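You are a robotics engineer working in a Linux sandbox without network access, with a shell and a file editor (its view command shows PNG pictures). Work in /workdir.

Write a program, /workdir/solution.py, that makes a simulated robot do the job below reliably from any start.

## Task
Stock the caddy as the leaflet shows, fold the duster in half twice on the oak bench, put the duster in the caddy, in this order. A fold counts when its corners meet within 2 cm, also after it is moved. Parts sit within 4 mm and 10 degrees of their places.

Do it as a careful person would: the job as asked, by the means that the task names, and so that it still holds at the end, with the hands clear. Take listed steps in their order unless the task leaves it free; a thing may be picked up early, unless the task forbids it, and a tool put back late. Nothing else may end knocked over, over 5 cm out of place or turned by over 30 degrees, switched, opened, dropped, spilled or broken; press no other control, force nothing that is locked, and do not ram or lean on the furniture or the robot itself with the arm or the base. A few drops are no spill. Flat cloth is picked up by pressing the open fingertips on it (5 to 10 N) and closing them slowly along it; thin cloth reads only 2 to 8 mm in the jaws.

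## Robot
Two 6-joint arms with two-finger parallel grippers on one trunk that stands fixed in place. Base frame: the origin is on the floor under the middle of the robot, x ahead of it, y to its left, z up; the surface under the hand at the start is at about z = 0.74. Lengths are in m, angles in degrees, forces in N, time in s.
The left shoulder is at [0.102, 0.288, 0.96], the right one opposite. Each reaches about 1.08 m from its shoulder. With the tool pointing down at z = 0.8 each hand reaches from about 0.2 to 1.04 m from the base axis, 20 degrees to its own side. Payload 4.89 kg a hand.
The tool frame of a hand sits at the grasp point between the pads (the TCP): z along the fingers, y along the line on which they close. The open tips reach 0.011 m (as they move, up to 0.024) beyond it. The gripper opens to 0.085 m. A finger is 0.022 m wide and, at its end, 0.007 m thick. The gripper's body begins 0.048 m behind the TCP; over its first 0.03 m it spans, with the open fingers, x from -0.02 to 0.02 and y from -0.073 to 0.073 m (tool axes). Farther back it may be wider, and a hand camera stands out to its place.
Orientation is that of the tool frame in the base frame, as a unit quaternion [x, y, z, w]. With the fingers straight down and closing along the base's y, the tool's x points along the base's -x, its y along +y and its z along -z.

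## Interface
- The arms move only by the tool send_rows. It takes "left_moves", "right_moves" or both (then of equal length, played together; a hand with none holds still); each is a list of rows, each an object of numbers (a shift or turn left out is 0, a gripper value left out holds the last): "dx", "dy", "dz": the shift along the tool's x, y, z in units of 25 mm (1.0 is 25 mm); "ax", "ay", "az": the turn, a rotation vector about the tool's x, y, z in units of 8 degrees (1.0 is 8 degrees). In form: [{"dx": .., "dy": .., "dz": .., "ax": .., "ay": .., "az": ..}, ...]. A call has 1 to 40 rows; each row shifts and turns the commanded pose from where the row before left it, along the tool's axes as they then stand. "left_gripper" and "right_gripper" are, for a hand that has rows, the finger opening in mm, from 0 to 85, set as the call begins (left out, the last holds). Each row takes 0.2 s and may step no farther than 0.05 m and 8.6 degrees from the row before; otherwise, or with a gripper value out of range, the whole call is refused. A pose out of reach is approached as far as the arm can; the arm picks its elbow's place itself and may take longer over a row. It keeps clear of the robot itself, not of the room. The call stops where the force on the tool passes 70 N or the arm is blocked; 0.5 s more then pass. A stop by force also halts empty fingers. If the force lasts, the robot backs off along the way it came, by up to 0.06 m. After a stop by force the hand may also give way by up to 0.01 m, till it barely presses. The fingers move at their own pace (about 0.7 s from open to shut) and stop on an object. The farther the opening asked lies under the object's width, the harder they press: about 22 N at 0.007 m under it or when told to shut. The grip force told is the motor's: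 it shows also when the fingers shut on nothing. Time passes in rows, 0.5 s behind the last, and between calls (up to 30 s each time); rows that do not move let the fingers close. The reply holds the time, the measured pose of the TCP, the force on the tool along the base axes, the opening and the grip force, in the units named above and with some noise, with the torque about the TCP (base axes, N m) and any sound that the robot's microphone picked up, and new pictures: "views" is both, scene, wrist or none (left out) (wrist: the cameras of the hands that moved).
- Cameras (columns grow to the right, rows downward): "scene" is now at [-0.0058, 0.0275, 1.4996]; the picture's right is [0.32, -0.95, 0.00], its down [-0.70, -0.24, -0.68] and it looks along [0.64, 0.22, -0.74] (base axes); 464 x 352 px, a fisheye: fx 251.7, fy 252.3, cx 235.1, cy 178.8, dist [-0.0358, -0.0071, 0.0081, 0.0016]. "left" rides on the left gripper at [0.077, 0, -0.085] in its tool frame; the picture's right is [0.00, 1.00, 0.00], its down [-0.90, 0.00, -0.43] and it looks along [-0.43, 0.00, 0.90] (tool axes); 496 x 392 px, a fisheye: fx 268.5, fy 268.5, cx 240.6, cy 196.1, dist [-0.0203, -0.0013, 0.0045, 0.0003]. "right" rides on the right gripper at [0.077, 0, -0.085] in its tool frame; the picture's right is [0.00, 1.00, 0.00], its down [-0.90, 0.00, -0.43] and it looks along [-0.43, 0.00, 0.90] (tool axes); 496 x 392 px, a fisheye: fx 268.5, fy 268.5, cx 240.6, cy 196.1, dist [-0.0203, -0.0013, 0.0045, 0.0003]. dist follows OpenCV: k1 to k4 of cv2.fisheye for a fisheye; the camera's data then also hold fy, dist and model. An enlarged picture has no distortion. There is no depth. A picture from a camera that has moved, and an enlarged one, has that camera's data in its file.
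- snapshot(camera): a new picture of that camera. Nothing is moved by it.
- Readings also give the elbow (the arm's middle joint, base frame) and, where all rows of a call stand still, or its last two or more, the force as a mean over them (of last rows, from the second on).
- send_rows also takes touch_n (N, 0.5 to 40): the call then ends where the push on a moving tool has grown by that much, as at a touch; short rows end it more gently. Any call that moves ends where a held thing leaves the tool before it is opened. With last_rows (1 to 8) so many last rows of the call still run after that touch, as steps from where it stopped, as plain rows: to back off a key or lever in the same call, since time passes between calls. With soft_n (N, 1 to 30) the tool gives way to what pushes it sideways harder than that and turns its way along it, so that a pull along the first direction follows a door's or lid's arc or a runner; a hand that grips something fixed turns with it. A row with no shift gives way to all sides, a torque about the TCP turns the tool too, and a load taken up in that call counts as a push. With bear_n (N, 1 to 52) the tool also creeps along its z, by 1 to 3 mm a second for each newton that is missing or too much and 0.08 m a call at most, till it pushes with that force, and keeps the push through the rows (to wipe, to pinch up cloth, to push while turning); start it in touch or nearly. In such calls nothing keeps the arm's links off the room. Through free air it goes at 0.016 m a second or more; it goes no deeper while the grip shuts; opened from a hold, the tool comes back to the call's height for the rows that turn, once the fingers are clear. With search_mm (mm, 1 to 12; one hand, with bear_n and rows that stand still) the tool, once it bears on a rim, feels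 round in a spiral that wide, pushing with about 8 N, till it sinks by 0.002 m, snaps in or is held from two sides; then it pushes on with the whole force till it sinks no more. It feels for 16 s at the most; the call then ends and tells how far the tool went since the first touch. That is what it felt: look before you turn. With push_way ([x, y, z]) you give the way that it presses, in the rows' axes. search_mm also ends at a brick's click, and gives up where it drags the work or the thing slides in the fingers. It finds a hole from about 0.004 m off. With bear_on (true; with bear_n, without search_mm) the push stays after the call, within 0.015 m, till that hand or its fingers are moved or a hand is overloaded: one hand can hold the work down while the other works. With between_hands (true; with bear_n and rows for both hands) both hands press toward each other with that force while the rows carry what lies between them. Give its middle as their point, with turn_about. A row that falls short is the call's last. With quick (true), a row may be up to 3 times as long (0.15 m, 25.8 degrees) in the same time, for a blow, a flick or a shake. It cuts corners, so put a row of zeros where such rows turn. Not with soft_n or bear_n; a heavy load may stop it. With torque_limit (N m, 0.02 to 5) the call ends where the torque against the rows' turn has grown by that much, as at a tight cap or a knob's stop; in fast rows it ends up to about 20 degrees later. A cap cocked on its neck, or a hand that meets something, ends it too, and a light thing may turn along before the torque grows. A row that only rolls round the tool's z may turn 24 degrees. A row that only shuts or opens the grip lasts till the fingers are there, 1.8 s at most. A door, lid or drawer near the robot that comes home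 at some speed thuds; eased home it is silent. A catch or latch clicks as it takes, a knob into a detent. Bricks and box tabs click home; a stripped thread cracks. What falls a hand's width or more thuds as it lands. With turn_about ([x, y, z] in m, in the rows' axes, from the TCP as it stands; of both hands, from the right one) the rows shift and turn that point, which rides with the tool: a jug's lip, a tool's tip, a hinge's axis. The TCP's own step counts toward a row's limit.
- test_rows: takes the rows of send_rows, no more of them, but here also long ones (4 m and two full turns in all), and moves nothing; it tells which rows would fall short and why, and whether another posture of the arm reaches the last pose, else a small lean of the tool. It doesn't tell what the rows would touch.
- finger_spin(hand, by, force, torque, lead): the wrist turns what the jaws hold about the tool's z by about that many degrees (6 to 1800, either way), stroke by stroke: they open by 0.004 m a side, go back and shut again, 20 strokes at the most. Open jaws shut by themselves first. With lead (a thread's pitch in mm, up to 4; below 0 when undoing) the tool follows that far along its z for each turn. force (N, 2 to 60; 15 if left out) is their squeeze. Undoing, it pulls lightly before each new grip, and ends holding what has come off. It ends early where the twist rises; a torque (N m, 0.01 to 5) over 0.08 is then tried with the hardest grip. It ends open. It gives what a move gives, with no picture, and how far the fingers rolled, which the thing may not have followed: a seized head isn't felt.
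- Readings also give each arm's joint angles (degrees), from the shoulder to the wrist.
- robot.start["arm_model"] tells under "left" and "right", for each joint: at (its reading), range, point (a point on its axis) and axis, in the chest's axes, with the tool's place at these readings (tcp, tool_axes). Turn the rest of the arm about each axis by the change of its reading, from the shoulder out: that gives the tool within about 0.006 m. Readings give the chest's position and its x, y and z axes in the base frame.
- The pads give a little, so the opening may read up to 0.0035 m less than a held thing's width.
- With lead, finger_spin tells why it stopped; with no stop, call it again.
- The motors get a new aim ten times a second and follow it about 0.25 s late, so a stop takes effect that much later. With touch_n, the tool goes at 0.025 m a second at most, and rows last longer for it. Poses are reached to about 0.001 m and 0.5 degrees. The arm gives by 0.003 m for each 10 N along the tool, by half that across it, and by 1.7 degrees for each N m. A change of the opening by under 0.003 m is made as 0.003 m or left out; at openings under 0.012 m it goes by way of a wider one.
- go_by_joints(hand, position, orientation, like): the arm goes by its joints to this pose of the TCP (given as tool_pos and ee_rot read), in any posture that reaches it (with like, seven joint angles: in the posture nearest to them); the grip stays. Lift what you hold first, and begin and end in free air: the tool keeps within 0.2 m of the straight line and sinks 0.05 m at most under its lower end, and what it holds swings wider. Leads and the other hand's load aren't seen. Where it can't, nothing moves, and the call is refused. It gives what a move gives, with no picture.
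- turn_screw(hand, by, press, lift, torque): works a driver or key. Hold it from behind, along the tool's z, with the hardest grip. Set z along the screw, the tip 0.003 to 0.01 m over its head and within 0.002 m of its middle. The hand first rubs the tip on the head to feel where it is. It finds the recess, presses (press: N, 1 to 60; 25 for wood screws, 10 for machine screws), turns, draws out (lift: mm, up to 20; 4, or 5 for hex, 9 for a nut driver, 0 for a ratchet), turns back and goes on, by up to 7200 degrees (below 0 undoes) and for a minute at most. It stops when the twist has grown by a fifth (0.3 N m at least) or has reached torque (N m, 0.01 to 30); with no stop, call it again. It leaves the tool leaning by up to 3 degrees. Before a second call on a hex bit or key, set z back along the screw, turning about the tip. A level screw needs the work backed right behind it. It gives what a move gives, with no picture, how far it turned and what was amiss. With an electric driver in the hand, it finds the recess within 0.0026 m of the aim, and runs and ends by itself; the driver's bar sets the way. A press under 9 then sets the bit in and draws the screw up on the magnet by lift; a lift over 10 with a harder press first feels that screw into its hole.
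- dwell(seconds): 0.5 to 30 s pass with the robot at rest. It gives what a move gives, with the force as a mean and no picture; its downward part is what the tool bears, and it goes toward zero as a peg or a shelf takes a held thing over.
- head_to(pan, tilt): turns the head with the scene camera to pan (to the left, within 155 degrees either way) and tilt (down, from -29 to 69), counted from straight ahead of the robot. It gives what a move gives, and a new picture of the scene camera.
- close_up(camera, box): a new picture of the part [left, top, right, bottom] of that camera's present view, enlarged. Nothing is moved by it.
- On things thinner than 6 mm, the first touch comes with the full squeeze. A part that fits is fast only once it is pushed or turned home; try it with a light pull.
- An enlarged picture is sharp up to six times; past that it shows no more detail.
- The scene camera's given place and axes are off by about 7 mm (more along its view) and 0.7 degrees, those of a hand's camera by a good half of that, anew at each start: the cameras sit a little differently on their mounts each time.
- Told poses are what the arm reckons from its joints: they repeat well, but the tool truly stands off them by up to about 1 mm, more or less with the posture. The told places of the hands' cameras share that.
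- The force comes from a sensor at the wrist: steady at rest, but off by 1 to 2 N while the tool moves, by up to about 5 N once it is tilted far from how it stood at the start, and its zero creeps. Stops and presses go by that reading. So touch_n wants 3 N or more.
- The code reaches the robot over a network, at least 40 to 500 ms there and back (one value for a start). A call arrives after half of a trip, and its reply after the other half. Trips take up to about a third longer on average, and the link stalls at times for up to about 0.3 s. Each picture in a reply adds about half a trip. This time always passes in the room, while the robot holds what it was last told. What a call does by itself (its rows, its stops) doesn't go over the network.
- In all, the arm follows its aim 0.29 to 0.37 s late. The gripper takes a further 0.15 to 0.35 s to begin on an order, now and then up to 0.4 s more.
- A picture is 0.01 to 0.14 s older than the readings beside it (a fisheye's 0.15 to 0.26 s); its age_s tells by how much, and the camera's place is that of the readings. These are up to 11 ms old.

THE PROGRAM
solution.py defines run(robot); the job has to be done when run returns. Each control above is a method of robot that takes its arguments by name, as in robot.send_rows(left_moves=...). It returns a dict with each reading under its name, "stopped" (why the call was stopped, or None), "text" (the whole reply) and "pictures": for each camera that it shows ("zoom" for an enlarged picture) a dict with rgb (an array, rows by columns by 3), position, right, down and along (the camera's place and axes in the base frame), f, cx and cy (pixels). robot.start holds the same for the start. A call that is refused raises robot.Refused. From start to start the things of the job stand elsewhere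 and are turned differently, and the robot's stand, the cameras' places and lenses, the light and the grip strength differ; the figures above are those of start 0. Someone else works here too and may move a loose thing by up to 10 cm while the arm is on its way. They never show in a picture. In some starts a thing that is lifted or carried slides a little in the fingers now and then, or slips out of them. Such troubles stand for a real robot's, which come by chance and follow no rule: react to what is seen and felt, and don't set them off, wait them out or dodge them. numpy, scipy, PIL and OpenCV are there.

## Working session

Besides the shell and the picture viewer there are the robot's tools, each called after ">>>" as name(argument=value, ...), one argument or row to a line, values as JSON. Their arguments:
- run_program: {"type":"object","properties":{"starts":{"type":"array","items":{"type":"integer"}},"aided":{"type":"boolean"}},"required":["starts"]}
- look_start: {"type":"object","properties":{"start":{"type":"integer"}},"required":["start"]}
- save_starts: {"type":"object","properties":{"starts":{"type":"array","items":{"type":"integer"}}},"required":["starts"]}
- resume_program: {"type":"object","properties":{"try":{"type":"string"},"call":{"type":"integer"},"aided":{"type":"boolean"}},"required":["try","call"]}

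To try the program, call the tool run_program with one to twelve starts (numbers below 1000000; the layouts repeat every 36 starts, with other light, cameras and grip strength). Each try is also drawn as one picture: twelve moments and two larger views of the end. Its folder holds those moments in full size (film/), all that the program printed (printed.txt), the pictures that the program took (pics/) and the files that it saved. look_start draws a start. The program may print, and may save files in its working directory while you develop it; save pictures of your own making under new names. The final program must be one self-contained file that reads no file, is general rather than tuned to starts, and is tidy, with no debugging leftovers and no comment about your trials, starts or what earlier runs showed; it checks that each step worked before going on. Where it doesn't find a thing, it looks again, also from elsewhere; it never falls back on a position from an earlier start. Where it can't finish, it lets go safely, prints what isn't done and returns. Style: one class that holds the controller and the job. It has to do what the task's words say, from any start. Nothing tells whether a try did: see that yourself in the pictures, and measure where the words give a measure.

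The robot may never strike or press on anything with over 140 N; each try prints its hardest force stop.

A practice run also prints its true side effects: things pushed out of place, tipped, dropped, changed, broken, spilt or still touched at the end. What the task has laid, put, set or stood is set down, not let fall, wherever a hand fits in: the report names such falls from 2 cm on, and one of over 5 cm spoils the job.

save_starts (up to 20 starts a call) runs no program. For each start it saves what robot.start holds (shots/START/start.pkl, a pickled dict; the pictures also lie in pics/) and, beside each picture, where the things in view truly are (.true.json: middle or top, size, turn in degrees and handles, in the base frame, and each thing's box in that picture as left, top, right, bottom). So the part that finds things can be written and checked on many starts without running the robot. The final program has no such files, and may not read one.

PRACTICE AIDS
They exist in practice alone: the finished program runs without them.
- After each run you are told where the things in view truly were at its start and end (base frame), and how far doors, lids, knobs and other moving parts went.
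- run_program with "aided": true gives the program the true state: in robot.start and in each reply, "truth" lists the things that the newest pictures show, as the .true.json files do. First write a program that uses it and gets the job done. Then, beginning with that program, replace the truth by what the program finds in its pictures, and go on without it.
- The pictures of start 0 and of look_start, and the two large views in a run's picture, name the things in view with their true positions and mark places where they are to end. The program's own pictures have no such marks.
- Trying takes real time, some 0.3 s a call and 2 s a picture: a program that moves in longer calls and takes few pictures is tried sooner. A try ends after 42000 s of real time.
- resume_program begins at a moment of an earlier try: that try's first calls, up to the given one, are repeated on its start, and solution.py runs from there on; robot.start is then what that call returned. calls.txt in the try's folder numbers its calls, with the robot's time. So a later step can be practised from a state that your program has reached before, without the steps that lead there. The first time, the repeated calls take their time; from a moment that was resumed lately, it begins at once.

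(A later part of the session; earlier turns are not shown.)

```bash
cd /workdir && ls && wc -l src/* && cat src/a_head.py
```

```text
__pycache__
dev
log.txt
pics
runs
shots
solution.py
src
start0
  158 src/a_head.py
   75 src/b_1caddy.py
  117 src/b_2parts.py
  152 src/c_motion.py
   66 src/d_1bearings.py
  245 src/d_2stock.py
  242 src/e_cloth.py
   62 src/y_dbg.py
    7 src/z1.py
   29 src/z2.py
    6 src/z3.py
 1159 total
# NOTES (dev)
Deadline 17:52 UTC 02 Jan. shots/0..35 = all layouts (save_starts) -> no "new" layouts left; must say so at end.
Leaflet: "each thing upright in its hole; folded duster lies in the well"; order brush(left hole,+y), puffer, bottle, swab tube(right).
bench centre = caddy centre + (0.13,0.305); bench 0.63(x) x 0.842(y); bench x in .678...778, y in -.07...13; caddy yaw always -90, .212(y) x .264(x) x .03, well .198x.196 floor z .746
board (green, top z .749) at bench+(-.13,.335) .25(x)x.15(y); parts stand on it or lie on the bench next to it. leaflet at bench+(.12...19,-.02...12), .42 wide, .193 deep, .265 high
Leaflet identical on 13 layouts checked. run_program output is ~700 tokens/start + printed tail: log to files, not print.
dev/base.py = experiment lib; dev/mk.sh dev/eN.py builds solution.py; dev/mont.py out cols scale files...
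Sim speed: ~1x real when cloth untouched, ~4x slower once cloth is touched. Pinch (open 45, touch, bear_n 7, close in steps) works; TCP z ~0.7654 closed, width .0024 on a corner.
Hanging by corner: kite, flaps inward, adjacent corners near axis.
"""Stock the caddy, fold the duster twice on the bench and lay it in the caddy's well.

A pose is [x, y, z, yaw, lean_x, lean_y]: the TCP in the base frame (m), the turn of the
downward tool about the vertical, and how far its wrist leans toward +x and +y (degrees).
"""
from types import SimpleNamespace

import cv2
import numpy as np
from scipy.ndimage import gaussian_filter1d, map_coordinates, maximum_filter1d
from scipy.optimize import least_squares, minimize
from scipy.spatial.transform import Rotation

HANDS = ("left", "right")
OTHER = {"left": "right", "right": "left"}
SIDE = {"left": 1, "right": -1}
BASE_AXIS = {"left": np.array([0.06, 0.42]), "right": np.array([0.06, -0.42])}
TOOL_DOWN = Rotation.from_quat([0, 1, 0, 0])
CAMERA_PLACE = np.array([0.077, 0.0, -0.085])
CAMERA_AXES = np.array([[0, 1, 0], [-0.903, 0, -0.4297], [-0.4297, 0, 0.903]]).T

BENCH_Z = 0.74
TIP = 0.0255            # from the TCP to the shut fingertips
TRAVEL_Z = 0.90         # the fingertips clear everything that stands on the bench
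DUSTER = 0.315          # side of the duster
EMPTY = 0.0012          # jaws that read less than this hold nothing


class Trouble(Exception):
    """A step that cannot be finished."""


def unit(v):
    return np.asarray(v, float) / (np.linalg.norm(v) + 1e-12)


def heading(v):
    return np.degrees(np.arctan2(v[1], v[0]))


def direction(angle):
    return np.array([np.cos(np.radians(angle)), np.sin(np.radians(angle))])


def wrap(angle, middle=0.0, span=360.0):
    return (angle - middle + span / 2) % span - span / 2 + middle


def at(xy, z):
    return np.array([xy[0], xy[1], z], float)


def pose(place, yaw=0.0, lean=(0.0, 0.0)):
    return np.array([*place, yaw, *lean], float)


def shifted(q, xy=(0.0, 0.0), dz=0.0):
    return q + [xy[0], xy[1], dz, 0, 0, 0]


def rotation(q):
    lean = Rotation.from_rotvec([-q[5], q[4], 0], degrees=True)
    return lean * Rotation.from_euler("z", q[3], degrees=True) * TOOL_DOWN


def project(view, points):
    """Pixels of base-frame points."""
    p = (np.asarray(points, float) - view.place) @ view.axes
    if view.dist is None:
        return p[..., :2] / p[..., 2:] * view.focus + view.centre
    r = np.hypot(p[..., 0], p[..., 1]) + 1e-12
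    t = np.arctan2(r, p[..., 2])
    bent = t * np.polyval([*view.dist[::-1], 1], t * t)
    return p[..., :2] * (bent / r)[..., None] * view.focus + view.centre


def plan_view(view, centre, half, z, grain=0.001):
    """The picture laid onto a level plane, and the xy of each of its pixels."""
    ahead, across = (np.arange(h - grain / 2, -h, -grain) for h in half)
    grid = np.stack(np.broadcast_arrays(centre[0] + ahead[:, None], centre[1] + across, z), -1)
    pixels = project(view, grid).astype(np.float32)
    return cv2.remap(view.rgb, pixels[..., 0], pixels[..., 1], cv2.INTER_LINEAR), grid[..., :2]


def hues(rgb, blur=1.0):
    """Log ratios red/green and green/blue, and the log brightness."""
    level = np.log(cv2.GaussianBlur(rgb.astype(np.float32), (0, 0), blur) + 8)
    return level[..., 0] - level[..., 1], level[..., 1] - level[..., 2], level.mean(-1)


def is_duster(rgb):
    red, yellow, _ = hues(rgb)
    return (yellow > 0.56) & (red > 0.03) & (red < 0.4)


def is_board(rgb):
    red, yellow, _ = hues(rgb, 2)
    return (red < 0) & (yellow - red > 0.2)


def largest_outline(mask, grid, step=0.002):
    """Counter-clockwise outline of the largest patch, evenly spaced, and its area."""
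    mask = cv2.morphologyEx(mask.astype(np.uint8), cv2.MORPH_CLOSE, np.ones((3, 3)))
    patches = cv2.findContours(mask, cv2.RETR_EXTERNAL, cv2.CHAIN_APPROX_NONE)[0]
    patch = max(patches, key=cv2.contourArea, default=())
    if len(patch) < 20:
        return None, 0.0
    ring = grid[patch[:, 0, 1], patch[:, 0, 0]]
    area = np.sum(ring[:, 0] * np.roll(ring[:, 1], -1) - ring[:, 1] * np.roll(ring[:, 0], -1)) / 2
    ring = np.vstack([ring, ring[:1]])[::1 if area > 0 else -1]
    along = np.r_[0, np.cumsum(np.hypot(*np.diff(ring, axis=0).T))]
    stops = np.arange(0, along[-1], step)
    return np.c_[np.interp(stops, along, ring[:, 0]), np.interp(stops, along, ring[:, 1])], abs(area)


def fit_quad(outline):
    """Four straight edges through an outline; corners near-left, near-right, far-right, far-left."""
    turn = wrap(cv2.minAreaRect(np.float32(outline * 1000))[2], 0, 90)
    lines = []
    for normal in (direction(turn + a) for a in (180, 270, 0, 90)):
        tangent = np.array([-normal[1], normal[0]])
        u, v = outline @ tangent, outline @ normal
        edge = (np.abs(u - (u.max() + u.min()) / 2) < 0.38 * np.ptp(u)) & (v > (v.max() + v.min()) / 2)
        slope, offset = np.polyfit(u[edge], v[edge], 1)
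        lines.append(np.r_[normal - slope * tangent, offset] / np.hypot(1, slope))
    lines = np.array(lines)
    corners = np.array([np.linalg.solve(lines[[i - 1, i], :2], lines[[i - 1, i], 2]) for i in range(4)])
    return SimpleNamespace(
        corners=corners,
        edges=np.hypot(*(np.roll(corners, -1, 0) - corners).T),
        stray=np.abs((outline @ lines[:, :2].T - lines[:, 2]).max(1)).max(),
        gaps=np.array([np.hypot(*(outline - c).T).min() for c in corners]))


def outline_tips(outline):
    """Convex bends of an outline, each rated by how much it looks like a corner of the cloth."""
    ring = gaussian_filter1d(outline, 1, axis=0, mode="wrap")
    back, ahead = np.roll(ring, 12, 0) - ring, np.roll(ring, -12, 0) - ring
    bend = (heading(back.T) - heading(ahead.T)) % 360
    tips = []
    for i in np.nonzero((-bend == maximum_filter1d(-bend, 21, mode="wrap")) & (bend < 160))[0]:
        arms, waviness = [], 0.0
        for way in (-1, 1):
            arm = ring[(i + way * np.arange(3, 26)) % len(ring)]
            _, spread, axes = np.linalg.svd(arm - arm.mean(0))
            arms.append(axes[0] * np.sign(axes[0] @ (arm[-1] - arm[0])))
            waviness += spread[1] / np.sqrt(len(arm))
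        angle = np.degrees(np.arccos(np.clip(arms[0] @ arms[1], -1, 1)))
        inward = unit(ring[(i + np.arange(-15, 16)) % len(ring)].mean(0) - ring[i])
        merit = -max(0, angle - 100) / 25 - max(0, 80 - angle) / 80 - min(waviness, 0.006) / 0.004
        tips.append(SimpleNamespace(index=i, place=ring[i], inward=inward, bend=bend[i], merit=merit))
    return tips


def outside(polygon, point):
    """Distance of a point from a polygon, negative inside."""
    return -cv2.pointPolygonTest(np.float32(polygon * 1000), tuple(map(float, point * 1000)), True) / 1000
```

```bash
cd /workdir && cat src/c_motion.py src/d_1bearings.py
```

```text
class Job:
    """The controller of the two arms and their cameras, and the job that it does."""

    def __init__(self, robot):
        self.robot = robot
        self.state = robot.start
        self.lens = {hand: robot.start["pictures"][hand] for hand in HANDS}
        self.mount = {hand: np.zeros(6) for hand in HANDS}
        self.dice = np.random.default_rng(0)
        self.edge = 0.35        # x of the bench's front edge, once it is seen
        self.work = None        # middle of the free stretch of bench between caddy and board
        self.caddy = None
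        self.board = None
        self.heap = None
        self.seen = {}

    # ---------------------------------------------------------------- moving

    def call(self, control, **arguments):
        reply = getattr(self.robot, control)(**arguments)
        if "left_tool_pos" in reply:
            self.state = reply
        return reply

    def place(self, hand):
        return np.array(self.state[hand + "_tool_pos"], float)

    def turn(self, hand):
        return Rotation.from_quat(self.state[hand + "_ee_rot"])

    def opening(self, hand):
        return self.state[hand + "_grip_width"]

    def pose(self, hand):
        """The hand's pose, with the yaw counted as far as the wrist has really turned."""
        up = self.turn(hand).apply([0, 0, -1])
        lean = unit(up[:2]) * np.degrees(np.arccos(np.clip(up[2], -1, 1)))
        upright = Rotation.from_rotvec([lean[1], -lean[0], 0], degrees=True) * self.turn(hand)
        joints = self.state[hand + "_joint angles"]
        yaw = wrap(heading(upright.apply([-1, 0, 0])), (joints[6] - joints[0]) * SIDE[hand])
        return pose(self.place(hand), yaw, lean)

    def raised(self, hand, z=TRAVEL_Z):
        now = self.pose(hand)
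        return pose(at(now, z), now[3], now[4:] * (now[2] > z - 0.03)) if now[2] < z else now

    def easy_yaw(self, hand, place, yaw, span=180.0):
        """Of the equivalent yaws, the one nearest the middle of the wrist's range."""
        return wrap(yaw, heading(place[:2] - BASE_AXIS[hand]) + 12 * SIDE[hand], span)

    def rows(self, legs, step, swing):
        """Rows that lead through legs, a list of {hand: pose}."""
        aim = {hand: self.pose(hand) for hand in legs[0]}
        rows = {hand: [] for hand in aim}
        for leg in legs:
            ways = {hand: leg[hand] - aim[hand] for hand in aim}
            count = max(max(np.linalg.norm(way[:3]) / step, (abs(way[3]) + np.hypot(*way[4:])) / swing)
                        for way in ways.values())
            count = max(1, int(np.ceil(count - 1e-6)))
            for hand, way in ways.items():
                for _ in range(count):
                    back = rotation(aim[hand]).inv()
                    aim[hand] = aim[hand] + way / count
                    shift = back.apply(way[:3] / count) / 0.025
                    twist = (back * rotation(aim[hand])).as_rotvec(degrees=True) / 8
                    rows[hand].append(dict(zip(("dx", "dy", "dz", "ax", "ay", "az"), map(float, [*shift, *twist]))))
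        return rows

    def follow(self, legs, step=0.045, grip=None, rest=0, **options):
        """Move the hands through legs; tells whether they got there."""
        rows = {hand: part + [{"dx": 0.0}] * rest for hand, part in self.rows(legs, step, 8.4).items()}
        for first in range(0, len(rows[next(iter(rows))]), 40):
            moves = {hand + "_moves": part[first:first + 40] for hand, part in rows.items()}
            if grip is not None:
                moves.update({hand + "_gripper": float(grip) for hand in rows})
            if self.call("send_rows", **moves, **options)["stopped"]:
                return False
        return all(np.linalg.norm(self.place(hand) - q[:3]) < 0.006 for hand, q in legs[-1].items())

    def move(self, hand, *poses, **options):
        return self.follow([{hand: q} for q in poses], **options)

    def wait(self, hands, rows=2, **options):
        return self.follow([{hand: self.pose(hand) for hand in hands}], rest=rows - 1, **options)

    def reachable(self, legs):
        rows = self.rows(legs, 0.2, 45)
        try:
            reply = self.call("test_rows", **{hand + "_moves": part for hand, part in rows.items()})
        except self.robot.Refused:
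            return False
        return "hand would fall short" not in reply["text"]

    def route(self, hand, goal, height=TRAVEL_Z):
        """Poses that lead up, across and down to a goal, and keep back from the leaflet on the way."""
        start, end = self.raised(hand, height), shifted(goal, dz=max(0.0, height - goal[2]))
        far = self.edge + 0.29 if abs(end[1] - start[1]) > 0.15 else np.inf
        return [start, *[shifted(q, (far - q[0], 0)) for q in (start, end) if q[0] > far], end, goal]

    def park(self, *hands, grip=None):
        """Take hands up and out to their own sides."""
        for hand in hands:
            goal = pose([0.42, 0.55 * SIDE[hand], BENCH_Z + 0.28])
            if np.linalg.norm(self.place(hand) - goal[:3]) > 0.02:
                self.move(hand, *self.route(hand, goal), grip=grip)
            if np.linalg.norm(self.place(hand) - goal[:3]) > 0.08:
                self.untangle(hand, goal)

    def untangle(self, hand, goal):
        """Bring an arm that straight moves leave stuck back to the posture that it began in."""
        try:
            self.call("go_by_joints", hand=hand, position=goal[:3].tolist(), orientation=rotation(goal).as_quat().tolist(),
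                      like=list(self.robot.start[hand + "_joint angles"]))
        except self.robot.Refused:
            raise Trouble(f"the {hand} arm is stuck") from None

    # ---------------------------------------------------------------- seeing

    def view(self, hand, picture):
        """A picture with its camera, put right by what is known of the camera's mount."""
        return remounted(SimpleNamespace(
            rgb=picture["rgb"], dist=picture.get("dist"), place=np.array(picture["position"]),
            axes=Rotation.from_matrix(np.c_[picture["right"], picture["down"], picture["along"]]).as_matrix(),
            focus=np.array([picture["f"], picture.get("fy", picture["f"])]),
            centre=np.array([picture["cx"], picture["cy"]])), self.mount[hand])

    def enlarge(self, hand, target, half):
        """An enlarged picture from a hand's camera that takes in a box about the target."""
        turn = self.turn(hand)
        right, down, along = (turn.as_matrix() @ CAMERA_AXES).T
        whole = self.view(hand, dict(self.lens[hand], position=self.place(hand) + turn.apply(CAMERA_PLACE),
                                     right=right, down=down, along=along))
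        pixels = project(whole, target + (np.indices((3, 3, 3)).reshape(3, -1).T - 1) * half)
        size = np.array(whole.rgb.shape[1::-1])
        low = np.clip(pixels.min(0), 0, size - 40)
        high = np.clip(pixels.max(0), low + 40, size)
        reply = self.call("close_up", camera=hand, box=[int(v) for v in (*low, *high)])
        view = self.view(hand, reply["pictures"]["zoom"])
        view.scale = view.focus[0] / ((target - view.place) @ view.axes[:, 2])
        return view

    def look(self, hand, target, half, distance, slant=(0, 0), yaw=0.0, grip=0):
        """Bring the hand's camera that far over the target, slanting toward +x and +y, and take a picture."""
        goal = pose(target, yaw, slant + 8.5 * direction(yaw))
        goal[:3] -= rotation(goal).apply(CAMERA_PLACE + distance * unit([-0.15, 0, 1]))
        self.park(OTHER[hand])
        self.move(hand, *self.route(hand, goal), grip=grip, rest=2)
        return self.enlarge(hand, target, half)

    def nearer_hand(self, place):
        return min(HANDS, key=lambda hand: np.linalg.norm(place[:2] - BASE_AXIS[hand]))

    # ---------------------------------------------------------------- taking one's bearings

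    def find_caddy(self, grip=0):
        """Look where the caddy was, and then elsewhere; gives the view that shows it."""
        places = [((0.58, -0.25), 0.26, 0.58), ((0.55, 0.0), 0.26, 0.58), ((0.5, -0.45), 0.26, 0.58)]
        if self.caddy is not None:
            places.insert(0, (self.caddy[:2], 0.16, 0.42))
        for centre, half, distance in places:
            view = self.look("right", at(centre, CADDY_Z), (half, half * 1.2, 0.02), distance, (-20, 0), grip=grip)
            frame, score = match_caddy(view, np.array(centre), (half + 0.12, half + 0.16))
            if score > 0.45:
                self.caddy = frame
                return view
        raise Trouble("the caddy is not to be seen")

    def calibrate(self, hand):
        """Find how the hand's camera sits on its mount, from several views of the empty holes."""
        self.mount[hand] = np.zeros(6)
        toward = heading(placed(self.caddy, HOLES[1]) - BASE_AXIS[hand])
        slant = -direction(toward) * (12 if hand == "right" else 33)
        guess, sights = np.r_[np.zeros(6), self.caddy], []
        doubt = np.array([0.004, 0.004, 0.007, 0.007, 0.007, 0.007, 0.02, 0.02, 5])

        def misfit(p):
            holes = placed(p[6:], HOLES)
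            off = [(project(remounted(view, p[:6]), at(holes[i], HOLE_Z)) - pixel) / view.scale
                   for view, i, pixel in sights]
            return np.r_[np.ravel(off) / 0.0002, (p - np.r_[np.zeros(6), self.caddy]) / doubt]

        for distance, yaw in ((0.4, 0), (0.22, 0), (0.29, 65), (0.29, -85)):
            row = at(placed(guess[6:], HOLES.mean(0)), HOLE_Z)
            view = self.look(hand, row, (0.04, 0.115, 0), distance, slant, yaw)
            better = remounted(view, guess[:6])
            for i, hole in enumerate(placed(guess[6:], HOLES)):
                found = fit_hole(better, hole, HOLE_RADII[i])
                if found is not None:
                    sights.append((view, i, project(better, at(found, HOLE_Z))))
            fit = least_squares(misfit, guess, x_scale=doubt, loss="soft_l1", f_scale=2)
            guess = fit.x
        if len(sights) < 11 or np.std(fit.fun[:-9]) > 3:
            return False
        self.mount[hand], self.caddy = guess[:6], guess[6:]
        return True

    def map_bench(self):
        """Find the bench's front edge, the board, the duster and the free stretch in between."""
        centre = self.caddy[:2] + [-0.02, 0.4]
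        views = [self.look("left", at(centre, BENCH_Z), (0.22, 0.34, 0), 0.56, slant) for slant in ((-16, 0), (0, 0))]
        self.edge = front_edge(views, centre - [0.16, 0.06])
        picture, grid = plan_view(views[1], centre, (0.26, 0.4), BENCH_Z + 0.009, 0.002)
        self.heap = largest_outline(is_duster(picture), grid)[0]
        board, area = largest_outline(is_board(picture), grid)
        self.board = cv2.boxPoints(cv2.minAreaRect(np.float32(board * 1000))) / 1000 if area > 0.01 else None
        right = rectangle(self.caddy, CADDY)[:, 1].max()
        left = right + 0.46 if self.board is None else self.board[:, 1].min()
        self.work = np.array([self.edge + 0.168, (left + right) / 2, BENCH_Z])

    def take_bearings(self):
        for hand in ("right", "left"):
            for attempt in range(3):
                if self.caddy is None or attempt:
                    self.find_caddy()
                if self.calibrate(hand):
                    break
        self.map_bench()
```

```bash
cd /workdir && cat src/d_2stock.py; cat src/y_dbg.py src/z3.py
```

```text
    # ---------------------------------------------------------------- stocking the caddy

    def scan(self, hand, centre, half, parts):
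        """Look at a patch of the bench from two sides and note where it shows any of the parts."""
        target = at(centre, BENCH_Z + 0.035)
        views = [self.look(hand, target, (half, half, 0.02), max(0.26, 2.3 * half), (-14, slant)) for slant in (22, -22)]
        for view in views:
            view.evidence = colour_evidence(view, view.scale)
        found = []
        for part in parts:
            fit = locate_part(views, part)
            if fit is not None and fit.quality.min() > 0.1 and fit.quality.mean() > 0.3:
                self.seen[part.name] = fit
                found.append(part.name)
        return found

    def find_part(self, part):
        """Look closely where the part was last, and then over one stretch of the bench after another."""
        stretches = [self.work[:2] + [x, y] for x, y in ((0.02, 0.28), (0.02, 0), (0.02, -0.3), (0.25, 0.3), (0.25, -0.3))]
        for stretch in [None] + stretches:
            if stretch is not None:
                self.scan(self.nearer_hand(stretch), stretch, 0.22, [p for p in PARTS if p is part or p.name not in self.seen])
            if part.name in self.seen:
                last = self.seen.pop(part.name)
                centre = last.middle[:2]
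                if self.scan(self.hands_for(centre, 0.72)[0], centre, 0.075, [part]):
                    return self.seen[part.name]
        raise Trouble(f"the {part.name} is not to be seen")

    def hands_for(self, place, reach=0.86):
        near = [hand for hand in ("right", "left") if np.linalg.norm(place[:2] - BASE_AXIS[hand]) < reach]
        return near or [self.nearer_hand(place)]

    def clearance(self, goal, part):
        """How far a hand at the goal, opened for the part, stays from the other parts and the caddy."""
        jaw = part.width / 2 + 0.008
        hand = np.array([[0, side * y, z, r] for side in (-1, 1)
                         for y, z, r in ((jaw + 0.002, 0.013, 0.012), (jaw + 0.008, -0.01, 0.015), (jaw + 0.02, -0.04, 0.02))]
                        + [[0, 0, -0.09, 0.04], [0, 0, -0.17, 0.05], [0.065, 0, -0.085, 0.02], [-0.045, 0, -0.11, 0.02]])
        corners = rectangle(self.caddy, CADDY - 0.008)
        things = [[*point, CADDY_Z - 0.008, 0.004] for i in range(4) for point in np.linspace(corners[i - 1], corners[i], 25)]
        for other in PARTS:
            if other is not part and other.name in self.seen:
                fit = self.seen[other.name]
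                things += [[*(fit.foot + h * fit.axis), np.interp(h, other.heights, other.radii)]
                           for h in np.linspace(0.01, other.heights[-1] - 0.005, 7)]
        things = np.array(things)
        centres = goal[:3] + rotation(goal).apply(hand[:, :3])
        return (np.linalg.norm(centres[:, None] - things[:, :3], axis=-1) - hand[:, 3:] - things[:, 3]).min()

    @staticmethod
    def held_at(hold, foot, tilt, yaw):
        """The hand's pose that puts a held part's foot there, its top tilted toward the yaw's direction."""
        goal = pose(foot, yaw, (tilt - hold.angle) * direction(yaw))
        goal[:3] += hold.along * leaning(tilt, yaw) - hold.depth * rotation(goal).apply(UP)
        return goal

    @staticmethod
    def backed(goal, distance):
        return np.r_[goal[:3] - distance * rotation(goal).apply(UP), goal[3:]]

    def roomiest(self, hold, part, foot, tilt):
        """The hand's poses for an upright part, best first."""
        middle = self.easy_yaw(hold.hand, foot, 0, 1)
        goals = [self.held_at(hold, foot, tilt, middle + turn) for turn in range(-105, 106, 15)]
        return sorted(goals, key=lambda goal: abs(goal[3] - middle) / 30000 - min(self.clearance(goal, part), 0.025))

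    def grips(self, part, fit):
        """Ways to take hold of a part, as (hold, pose), best first."""
        hands = self.hands_for(fit.middle)
        if fit.axis[2] > 0.95:
            for hand in hands:
                hold = SimpleNamespace(hand=hand, along=0.05, depth=0.0, angle=0.0)
                yield from ((hold, goal) for goal in self.roomiest(hold, part, fit.foot, 0)[:2])
            return
        tilt, pointing, height = fit.tilt, heading(fit.axis), part.width / 2
        lift = fit.middle[2] - BENCH_Z - height
        foot = fit.foot - UP * lift * (lift < 0.005)
        for pitch in ([tilt - 40] if 40 < tilt < 97 else []) + [0.0]:
            lean = np.radians(pitch)
            depth = max(0.006, TIP - (height - 0.002 - 0.011 * np.sin(lean)) / np.cos(lean))
            for hand in hands:
                options = []
                for way in (1,) if pitch else (1, -1):
                    hold = SimpleNamespace(hand=hand, along=MIDDLE, depth=depth, angle=way * tilt - pitch)
                    yaw = self.easy_yaw(hand, fit.foot, pointing + 90 - 90 * way, 360)
                    options.append((hold, self.held_at(hold, foot, way * tilt, yaw)))
                options.sort(key=lambda option: abs(option[1][3]) / 30000 - min(self.clearance(option[1], part), 0.02))
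                for hold, goal in options:
                    reach = max(goal[0], self.backed(goal, 0.25)[0]) - self.edge
                    if not pitch or (self.clearance(goal, part) > 0.004 and reach < 0.27):
                        yield hold, goal

    def in_reach(self, hand, goal):
        """Whether the hand gets to a pose and can back away from it."""
        back = self.backed(goal, 0.1)
        return self.reachable([{hand: q} for q in self.route(hand, goal) + [back, pose(at(back, 0.93), back[3])]])

    def holds(self, hand, part):
        return -0.0095 < self.opening(hand) - part.width < 0.005

    def pick(self, part, fit, check):
        """Take the part where it was seen, if it is still there; gives how it is held."""
        for hold, goal in self.grips(part, fit):
            hand, hover = hold.hand, self.backed(goal, 0.07)
            self.park(OTHER[hand])
            if self.in_reach(hand, goal):
                break
        else:
            raise Trouble(f"the {part.name} is out of reach")
        if not self.move(hand, *self.route(hand, hover), grip=part.width * 1000 + 18, rest=1):
            return None
        if check:
            view = self.enlarge(hand, fit.middle, (0.06, 0.06, 0.03))
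            view.evidence = colour_evidence(view, view.scale)
            total, area = agreement(view, part, fit.foot, fit.axis)
            if total < 0.5 * fit.quality.min() * area:
                return None
        self.move(hand, goal, step=0.005, touch_n=4)
        if np.linalg.norm(self.place(hand) - goal[:3]) < 0.012:
            self.wait([hand], 4, grip=part.width * 1000 - 12)
            if self.holds(hand, part):
                hold.depth += (goal[:3] - self.place(hand)) @ rotation(goal).apply(UP)
                return hold
        self.release(hand, part)
        return None

    def release(self, hand, part):
        self.wait([hand], 3, grip=part.width * 1000 + 14)
        self.move(hand, self.backed(self.pose(hand), 0.075), step=0.025)

    def carry(self, hold, part, goal):
        """Bring the held part to a pose; tells whether it is still in the hand there."""
        self.move(hold.hand, *self.route(hold.hand, goal, TRAVEL_Z + 0.012), step=0.035, rest=1)
        return self.keeps(hold, part)

    def keeps(self, hold, part):
        """Whether the part is still held; if not, it is to be looked for under the hand."""
        if self.state["stopped"]:
            self.wait([hold.hand], 3)
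        if self.holds(hold.hand, part):
            return True
        self.note(part, at(self.place(hold.hand), BENCH_Z), UP)
        return False

    def note(self, part, foot, axis):
        self.seen[part.name] = SimpleNamespace(foot=foot, axis=axis, middle=foot + MIDDLE * axis)

    def relay_place(self, part):
        """A free spot on the bench that both hands reach."""
        things = [thing for thing in (self.heap, self.board, rectangle(self.caddy, CADDY)) if thing is not None]
        others = [fit.middle for name, fit in self.seen.items() if name != part.name]

        def merit(spot):
            room = min([outside(thing, spot) for thing in things] + [np.linalg.norm(spot - o[:2]) - 0.045 for o in others])
            reach = max(np.linalg.norm(spot - axis) for axis in BASE_AXIS.values())
            return min(room, 0.065) + 0.4 * min(spot[0] - self.edge, 0.12) - max(0, reach - 0.8) - 0.01 * abs(spot[1] - self.work[1])

        return max((np.array([self.edge + x, self.work[1] + y]) for x in np.arange(0.06, 0.21, 0.01)
                    for y in np.arange(-0.2, 0.21, 0.01)), key=merit)

    def set_down(self, hold, part, attempt):
        """Stand the held part on the relay spot or, if it is held crosswise, lay it there."""
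        hand, foot = hold.hand, at(self.relay_place(part), BENCH_Z)
        if abs(hold.angle) < 45:
            axis, goals = UP, self.roomiest(hold, part, foot, 0)
        else:
            pointing, way = (-115, 110, -80)[attempt % 3], np.sign(hold.angle)
            axis = at(direction(pointing), 0)
            foot = foot - MIDDLE * axis + UP * part.width / 2
            goals = [self.held_at(hold, foot, way * (part.rest - 1), self.easy_yaw(hand, foot, pointing + 90 - 90 * way, 360))]
        goal = next((goal for goal in goals if self.in_reach(hand, goal)), goals[0])
        if self.carry(hold, part, shifted(goal, dz=0.022)):
            self.move(hand, shifted(goal, dz=-0.014), step=0.003, touch_n=3)
            self.note(part, foot, axis)
            self.release(hand, part)

    def insert(self, hold, part):
        """Bring the held part to its hole and feel it in; tells whether the hand is rid of it."""
        hand = hold.hand
        for attempt in range(3):
            expected = placed(self.caddy, HOLES[part.hole])
            self.move(hand, self.raised(hand, TRAVEL_Z + 0.012))
            view = self.look(hand, at(expected, HOLE_Z), (0.04, 0.04, 0), 0.235, (-12, 0), grip=None)
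            if not self.keeps(hold, part):
                return True
            hole = fit_hole(view, expected, HOLE_RADII[part.hole])
            if hole is not None and np.linalg.norm(hole - expected) < 0.005:
                break
            self.find_caddy(grip=None)
        else:
            return False
        foot = at(hole, CADDY_Z - HOLE_DEPTH)
        seat = self.roomiest(hold, part, foot, 0)[0]
        if not self.carry(hold, part, shifted(seat, dz=HOLE_DEPTH + 0.02)):
            return True
        self.move(hand, shifted(seat, dz=-0.004), step=0.003, touch_n=10)
        self.debug('TOUCH', round(self.place(hand)[2] - seat[2], 4), self.state[hand + '_wrist_force'], seat[3])
        if self.place(hand)[2] > seat[2] + 0.008:
            self.wait([hand], 3, bear_n=10, search_mm=4)
        if self.place(hand)[2] > seat[2] + 0.012:
            return not self.keeps(hold, part)
        self.note(part, foot, UP)
        self.release(hand, part)
        return True

    def missing_parts(self):
        """Look at the caddy; gives the parts that do not stand in their holes."""
        view = self.find_caddy()
        view.evidence = colour_evidence(view, view.scale)
        missing = []
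        for part in PARTS:
            hole = placed(self.caddy, HOLES[part.hole])
            visible = SimpleNamespace(**dict(vars(part), heights=np.maximum(part.heights, HOLE_DEPTH)))
            feet = [at(hole + [x, y], CADDY_Z - HOLE_DEPTH) for x in (-0.003, 0, 0.003) for y in (-0.003, 0, 0.003)]
            total, area = max((agreement(view, visible, foot, UP) for foot in feet), key=lambda sums: sums[0])
            self.debug('seated', part.name, round(total / area, 2))
            if total > 0.3 * area:
                self.note(part, feet[4], UP)
            else:
                missing.append(part)
        return missing

    def stock_part(self, part):
        """Pass the part on, from wherever it is, until the right hand has tried it in its hole."""
        last = None
        for attempt in range(10):
            fit = self.find_part(part)
            moved = last is None or np.linalg.norm(fit.foot - last.foot) > 0.004
            last, hold = fit, self.pick(part, fit, moved)
            if hold is not None:
                if hold.hand == "right" and hold.angle == 0 and self.insert(hold, part):
                    return
                self.set_down(hold, part, attempt)
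        raise Trouble(f"the {part.name} could not be brought to its hole")

    def stock(self):
        missing = PARTS
        for _ in range(14):
            self.stock_part(missing[0])
            missing = self.missing_parts()
            if not missing:
                return
        raise Trouble("the parts would not stay in their holes")

import pickle, time, builtins, traceback
from PIL import Image
np.set_printoptions(precision=4,suppress=True,linewidth=200)
_log=open('log.txt','w')
def print(*a,**k): builtins.print(*a,file=_log,flush=True)
TN={'brush':'stubby brush'}
def mm(v): return np.round(np.array(v)*1000,1).tolist()
_locate=locate_part
def locate_part(views,part):
    s=Dbg.me; t0=time.time(); f=_locate(views,part); t=s.P.get(TN.get(part.name,part.name)); o=f'  LOC {part.name} '
    if f is not None:
        c=f.foot+f.axis*part.heights[-1]/2; o+=f'c {mm(c)} tilt {np.degrees(np.arccos(f.axis[2])):.0f} hd {heading(f.axis):.0f} q {np.round(f.quality,2)} tot {f.total:.0f}'
        if t: o+=f" ERR {mm(c-t['centre'])} truetilt {t['tilt']}"
    print(o,f'{time.time()-t0:.1f}s'); return f
class Dbg(Job):
    n=0; k=0; truth=None; tag='it'; t0=time.time(); P={}; nv=0
    def __init__(s,robot):
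        Job.__init__(s,robot); Dbg.me=s; s.take(robot.start)
    def take(s,r):
        if r.get('truth') is not None:
            s.truth=r['truth']
            for t in s.truth:
                if 'top' in t: continue
                old=s.P.get(t['name'])
                if old and 'centre' in t and np.linalg.norm(np.subtract(old['centre'],t['centre']))>0.003: print('   truth:',t['name'],t['centre'],'tilt',t.get('tilt'),'yaw',t.get('yaw'),'c',s.n)
                s.P[t['name']]=t
    def debug(s,*a): print(*a)
    def call(s,control,**a):
        r=Job.call(s,control,**a); s.n+=1; s.take(r)
        if r.get('stopped') and 'as much as was asked' not in r['stopped']: print('STOP c',s.n,r['stopped'][:160])
        if control=='test_rows' and 'every row' not in r['text']: print('TEST',r['text'][:130].replace('\n',' '))
        if 'search_mm' in a: print('SEARCH',r['text'][-260:].replace('\n',' '),list(r)[-6:])
        if 'sound' in r and r['sound']: print('SOUND c',s.n,r['sound'])
        return r
    def corners(s):
        t=s.P.get('duster'); return None if t is None else np.array(t['own_corners'])
    def follow(s,legs,**k):
        ok=Job.follow(s,legs,**k)
        if not ok and not k.get('touch_n') and not k.get('bear_n'): print('SHORT c',s.n,{h:np.round(s.place(h)-q[:3],3).tolist() for h,q in legs[-1].items()})
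        return ok
    def enlarge(s,hand,target,half):
        s.v=v=Job.enlarge(s,hand,target,half); s.nv+=1
        d=dict(vars(v),rgb=cv2.imencode('.png',v.rgb)[1])
        pickle.dump(dict(view=d,truth=dict(s.P),fresh=[t['name'] for t in s.truth or []],by=[f.name for f in traceback.extract_stack()[-5:-1]],hand=hand,target=target,half=half,call=s.n,caddy=s.caddy,pose=s.pose(hand)),open(f'w{s.nv:03d}.pkl','wb'))
        return v
    def stamp(s): return f"t {s.state['time_s']:.0f} real {time.time()-s.t0:.0f} c {s.n} w {s.nv}"
    def tr(s,name,key='centre'): return s.P.get(name,{}).get(key)
    def calibrate(s,hand):
        r=Job.calibrate(s,hand); m=s.mount[hand]; print('CAL',hand,r,mm(m[:3]),np.round(np.degrees(m[3:]),2),'caddy',s.caddy,s.tr('caddy'),s.stamp()); return r
    def find_caddy(s,*a,**k):
        r=Job.find_caddy(s,*a,**k); print('CADDY',s.caddy,s.tr('caddy'),s.stamp()); return r
    def map_bench(s):
        Job.map_bench(s); print('MAP edge-caddy',round(s.edge-s.caddy[0],4),'work',s.work,'board',None if s.board is None else s.board.mean(0),s.tr('cleaning job board'),s.stamp())
    def scan(s,hand,centre,half,parts):
        print('SCAN',hand,centre,half,s.stamp()); return Job.scan(s,hand,centre,half,parts)
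    def pick(s,part,fit,check):
        r=Job.pick(s,part,fit,check); print('PICK',part.name,r and (r.hand,round(r.angle),round(r.depth,4),s.opening(r.hand),s.pose(r.hand).round(3)),s.stamp()); return r
    def release(s,hand,part):
        print('RELEASE',hand,s.pose(hand).round(4),s.state[hand+'_wrist_force'],s.opening(hand),s.stamp()); Job.release(s,hand,part)
    def insert(s,hold,part):
        r=Job.insert(s,hold,part); print('INSERT',part.name,r,s.stamp()); return r
def run(robot):
    s=Dbg(robot)
    try:
        s.take_bearings(); s.stock(); print('STOCKED',s.stamp())
    except Trouble as e: print('TROUBLE',e)
    except Exception: print(traceback.format_exc()); raise
```

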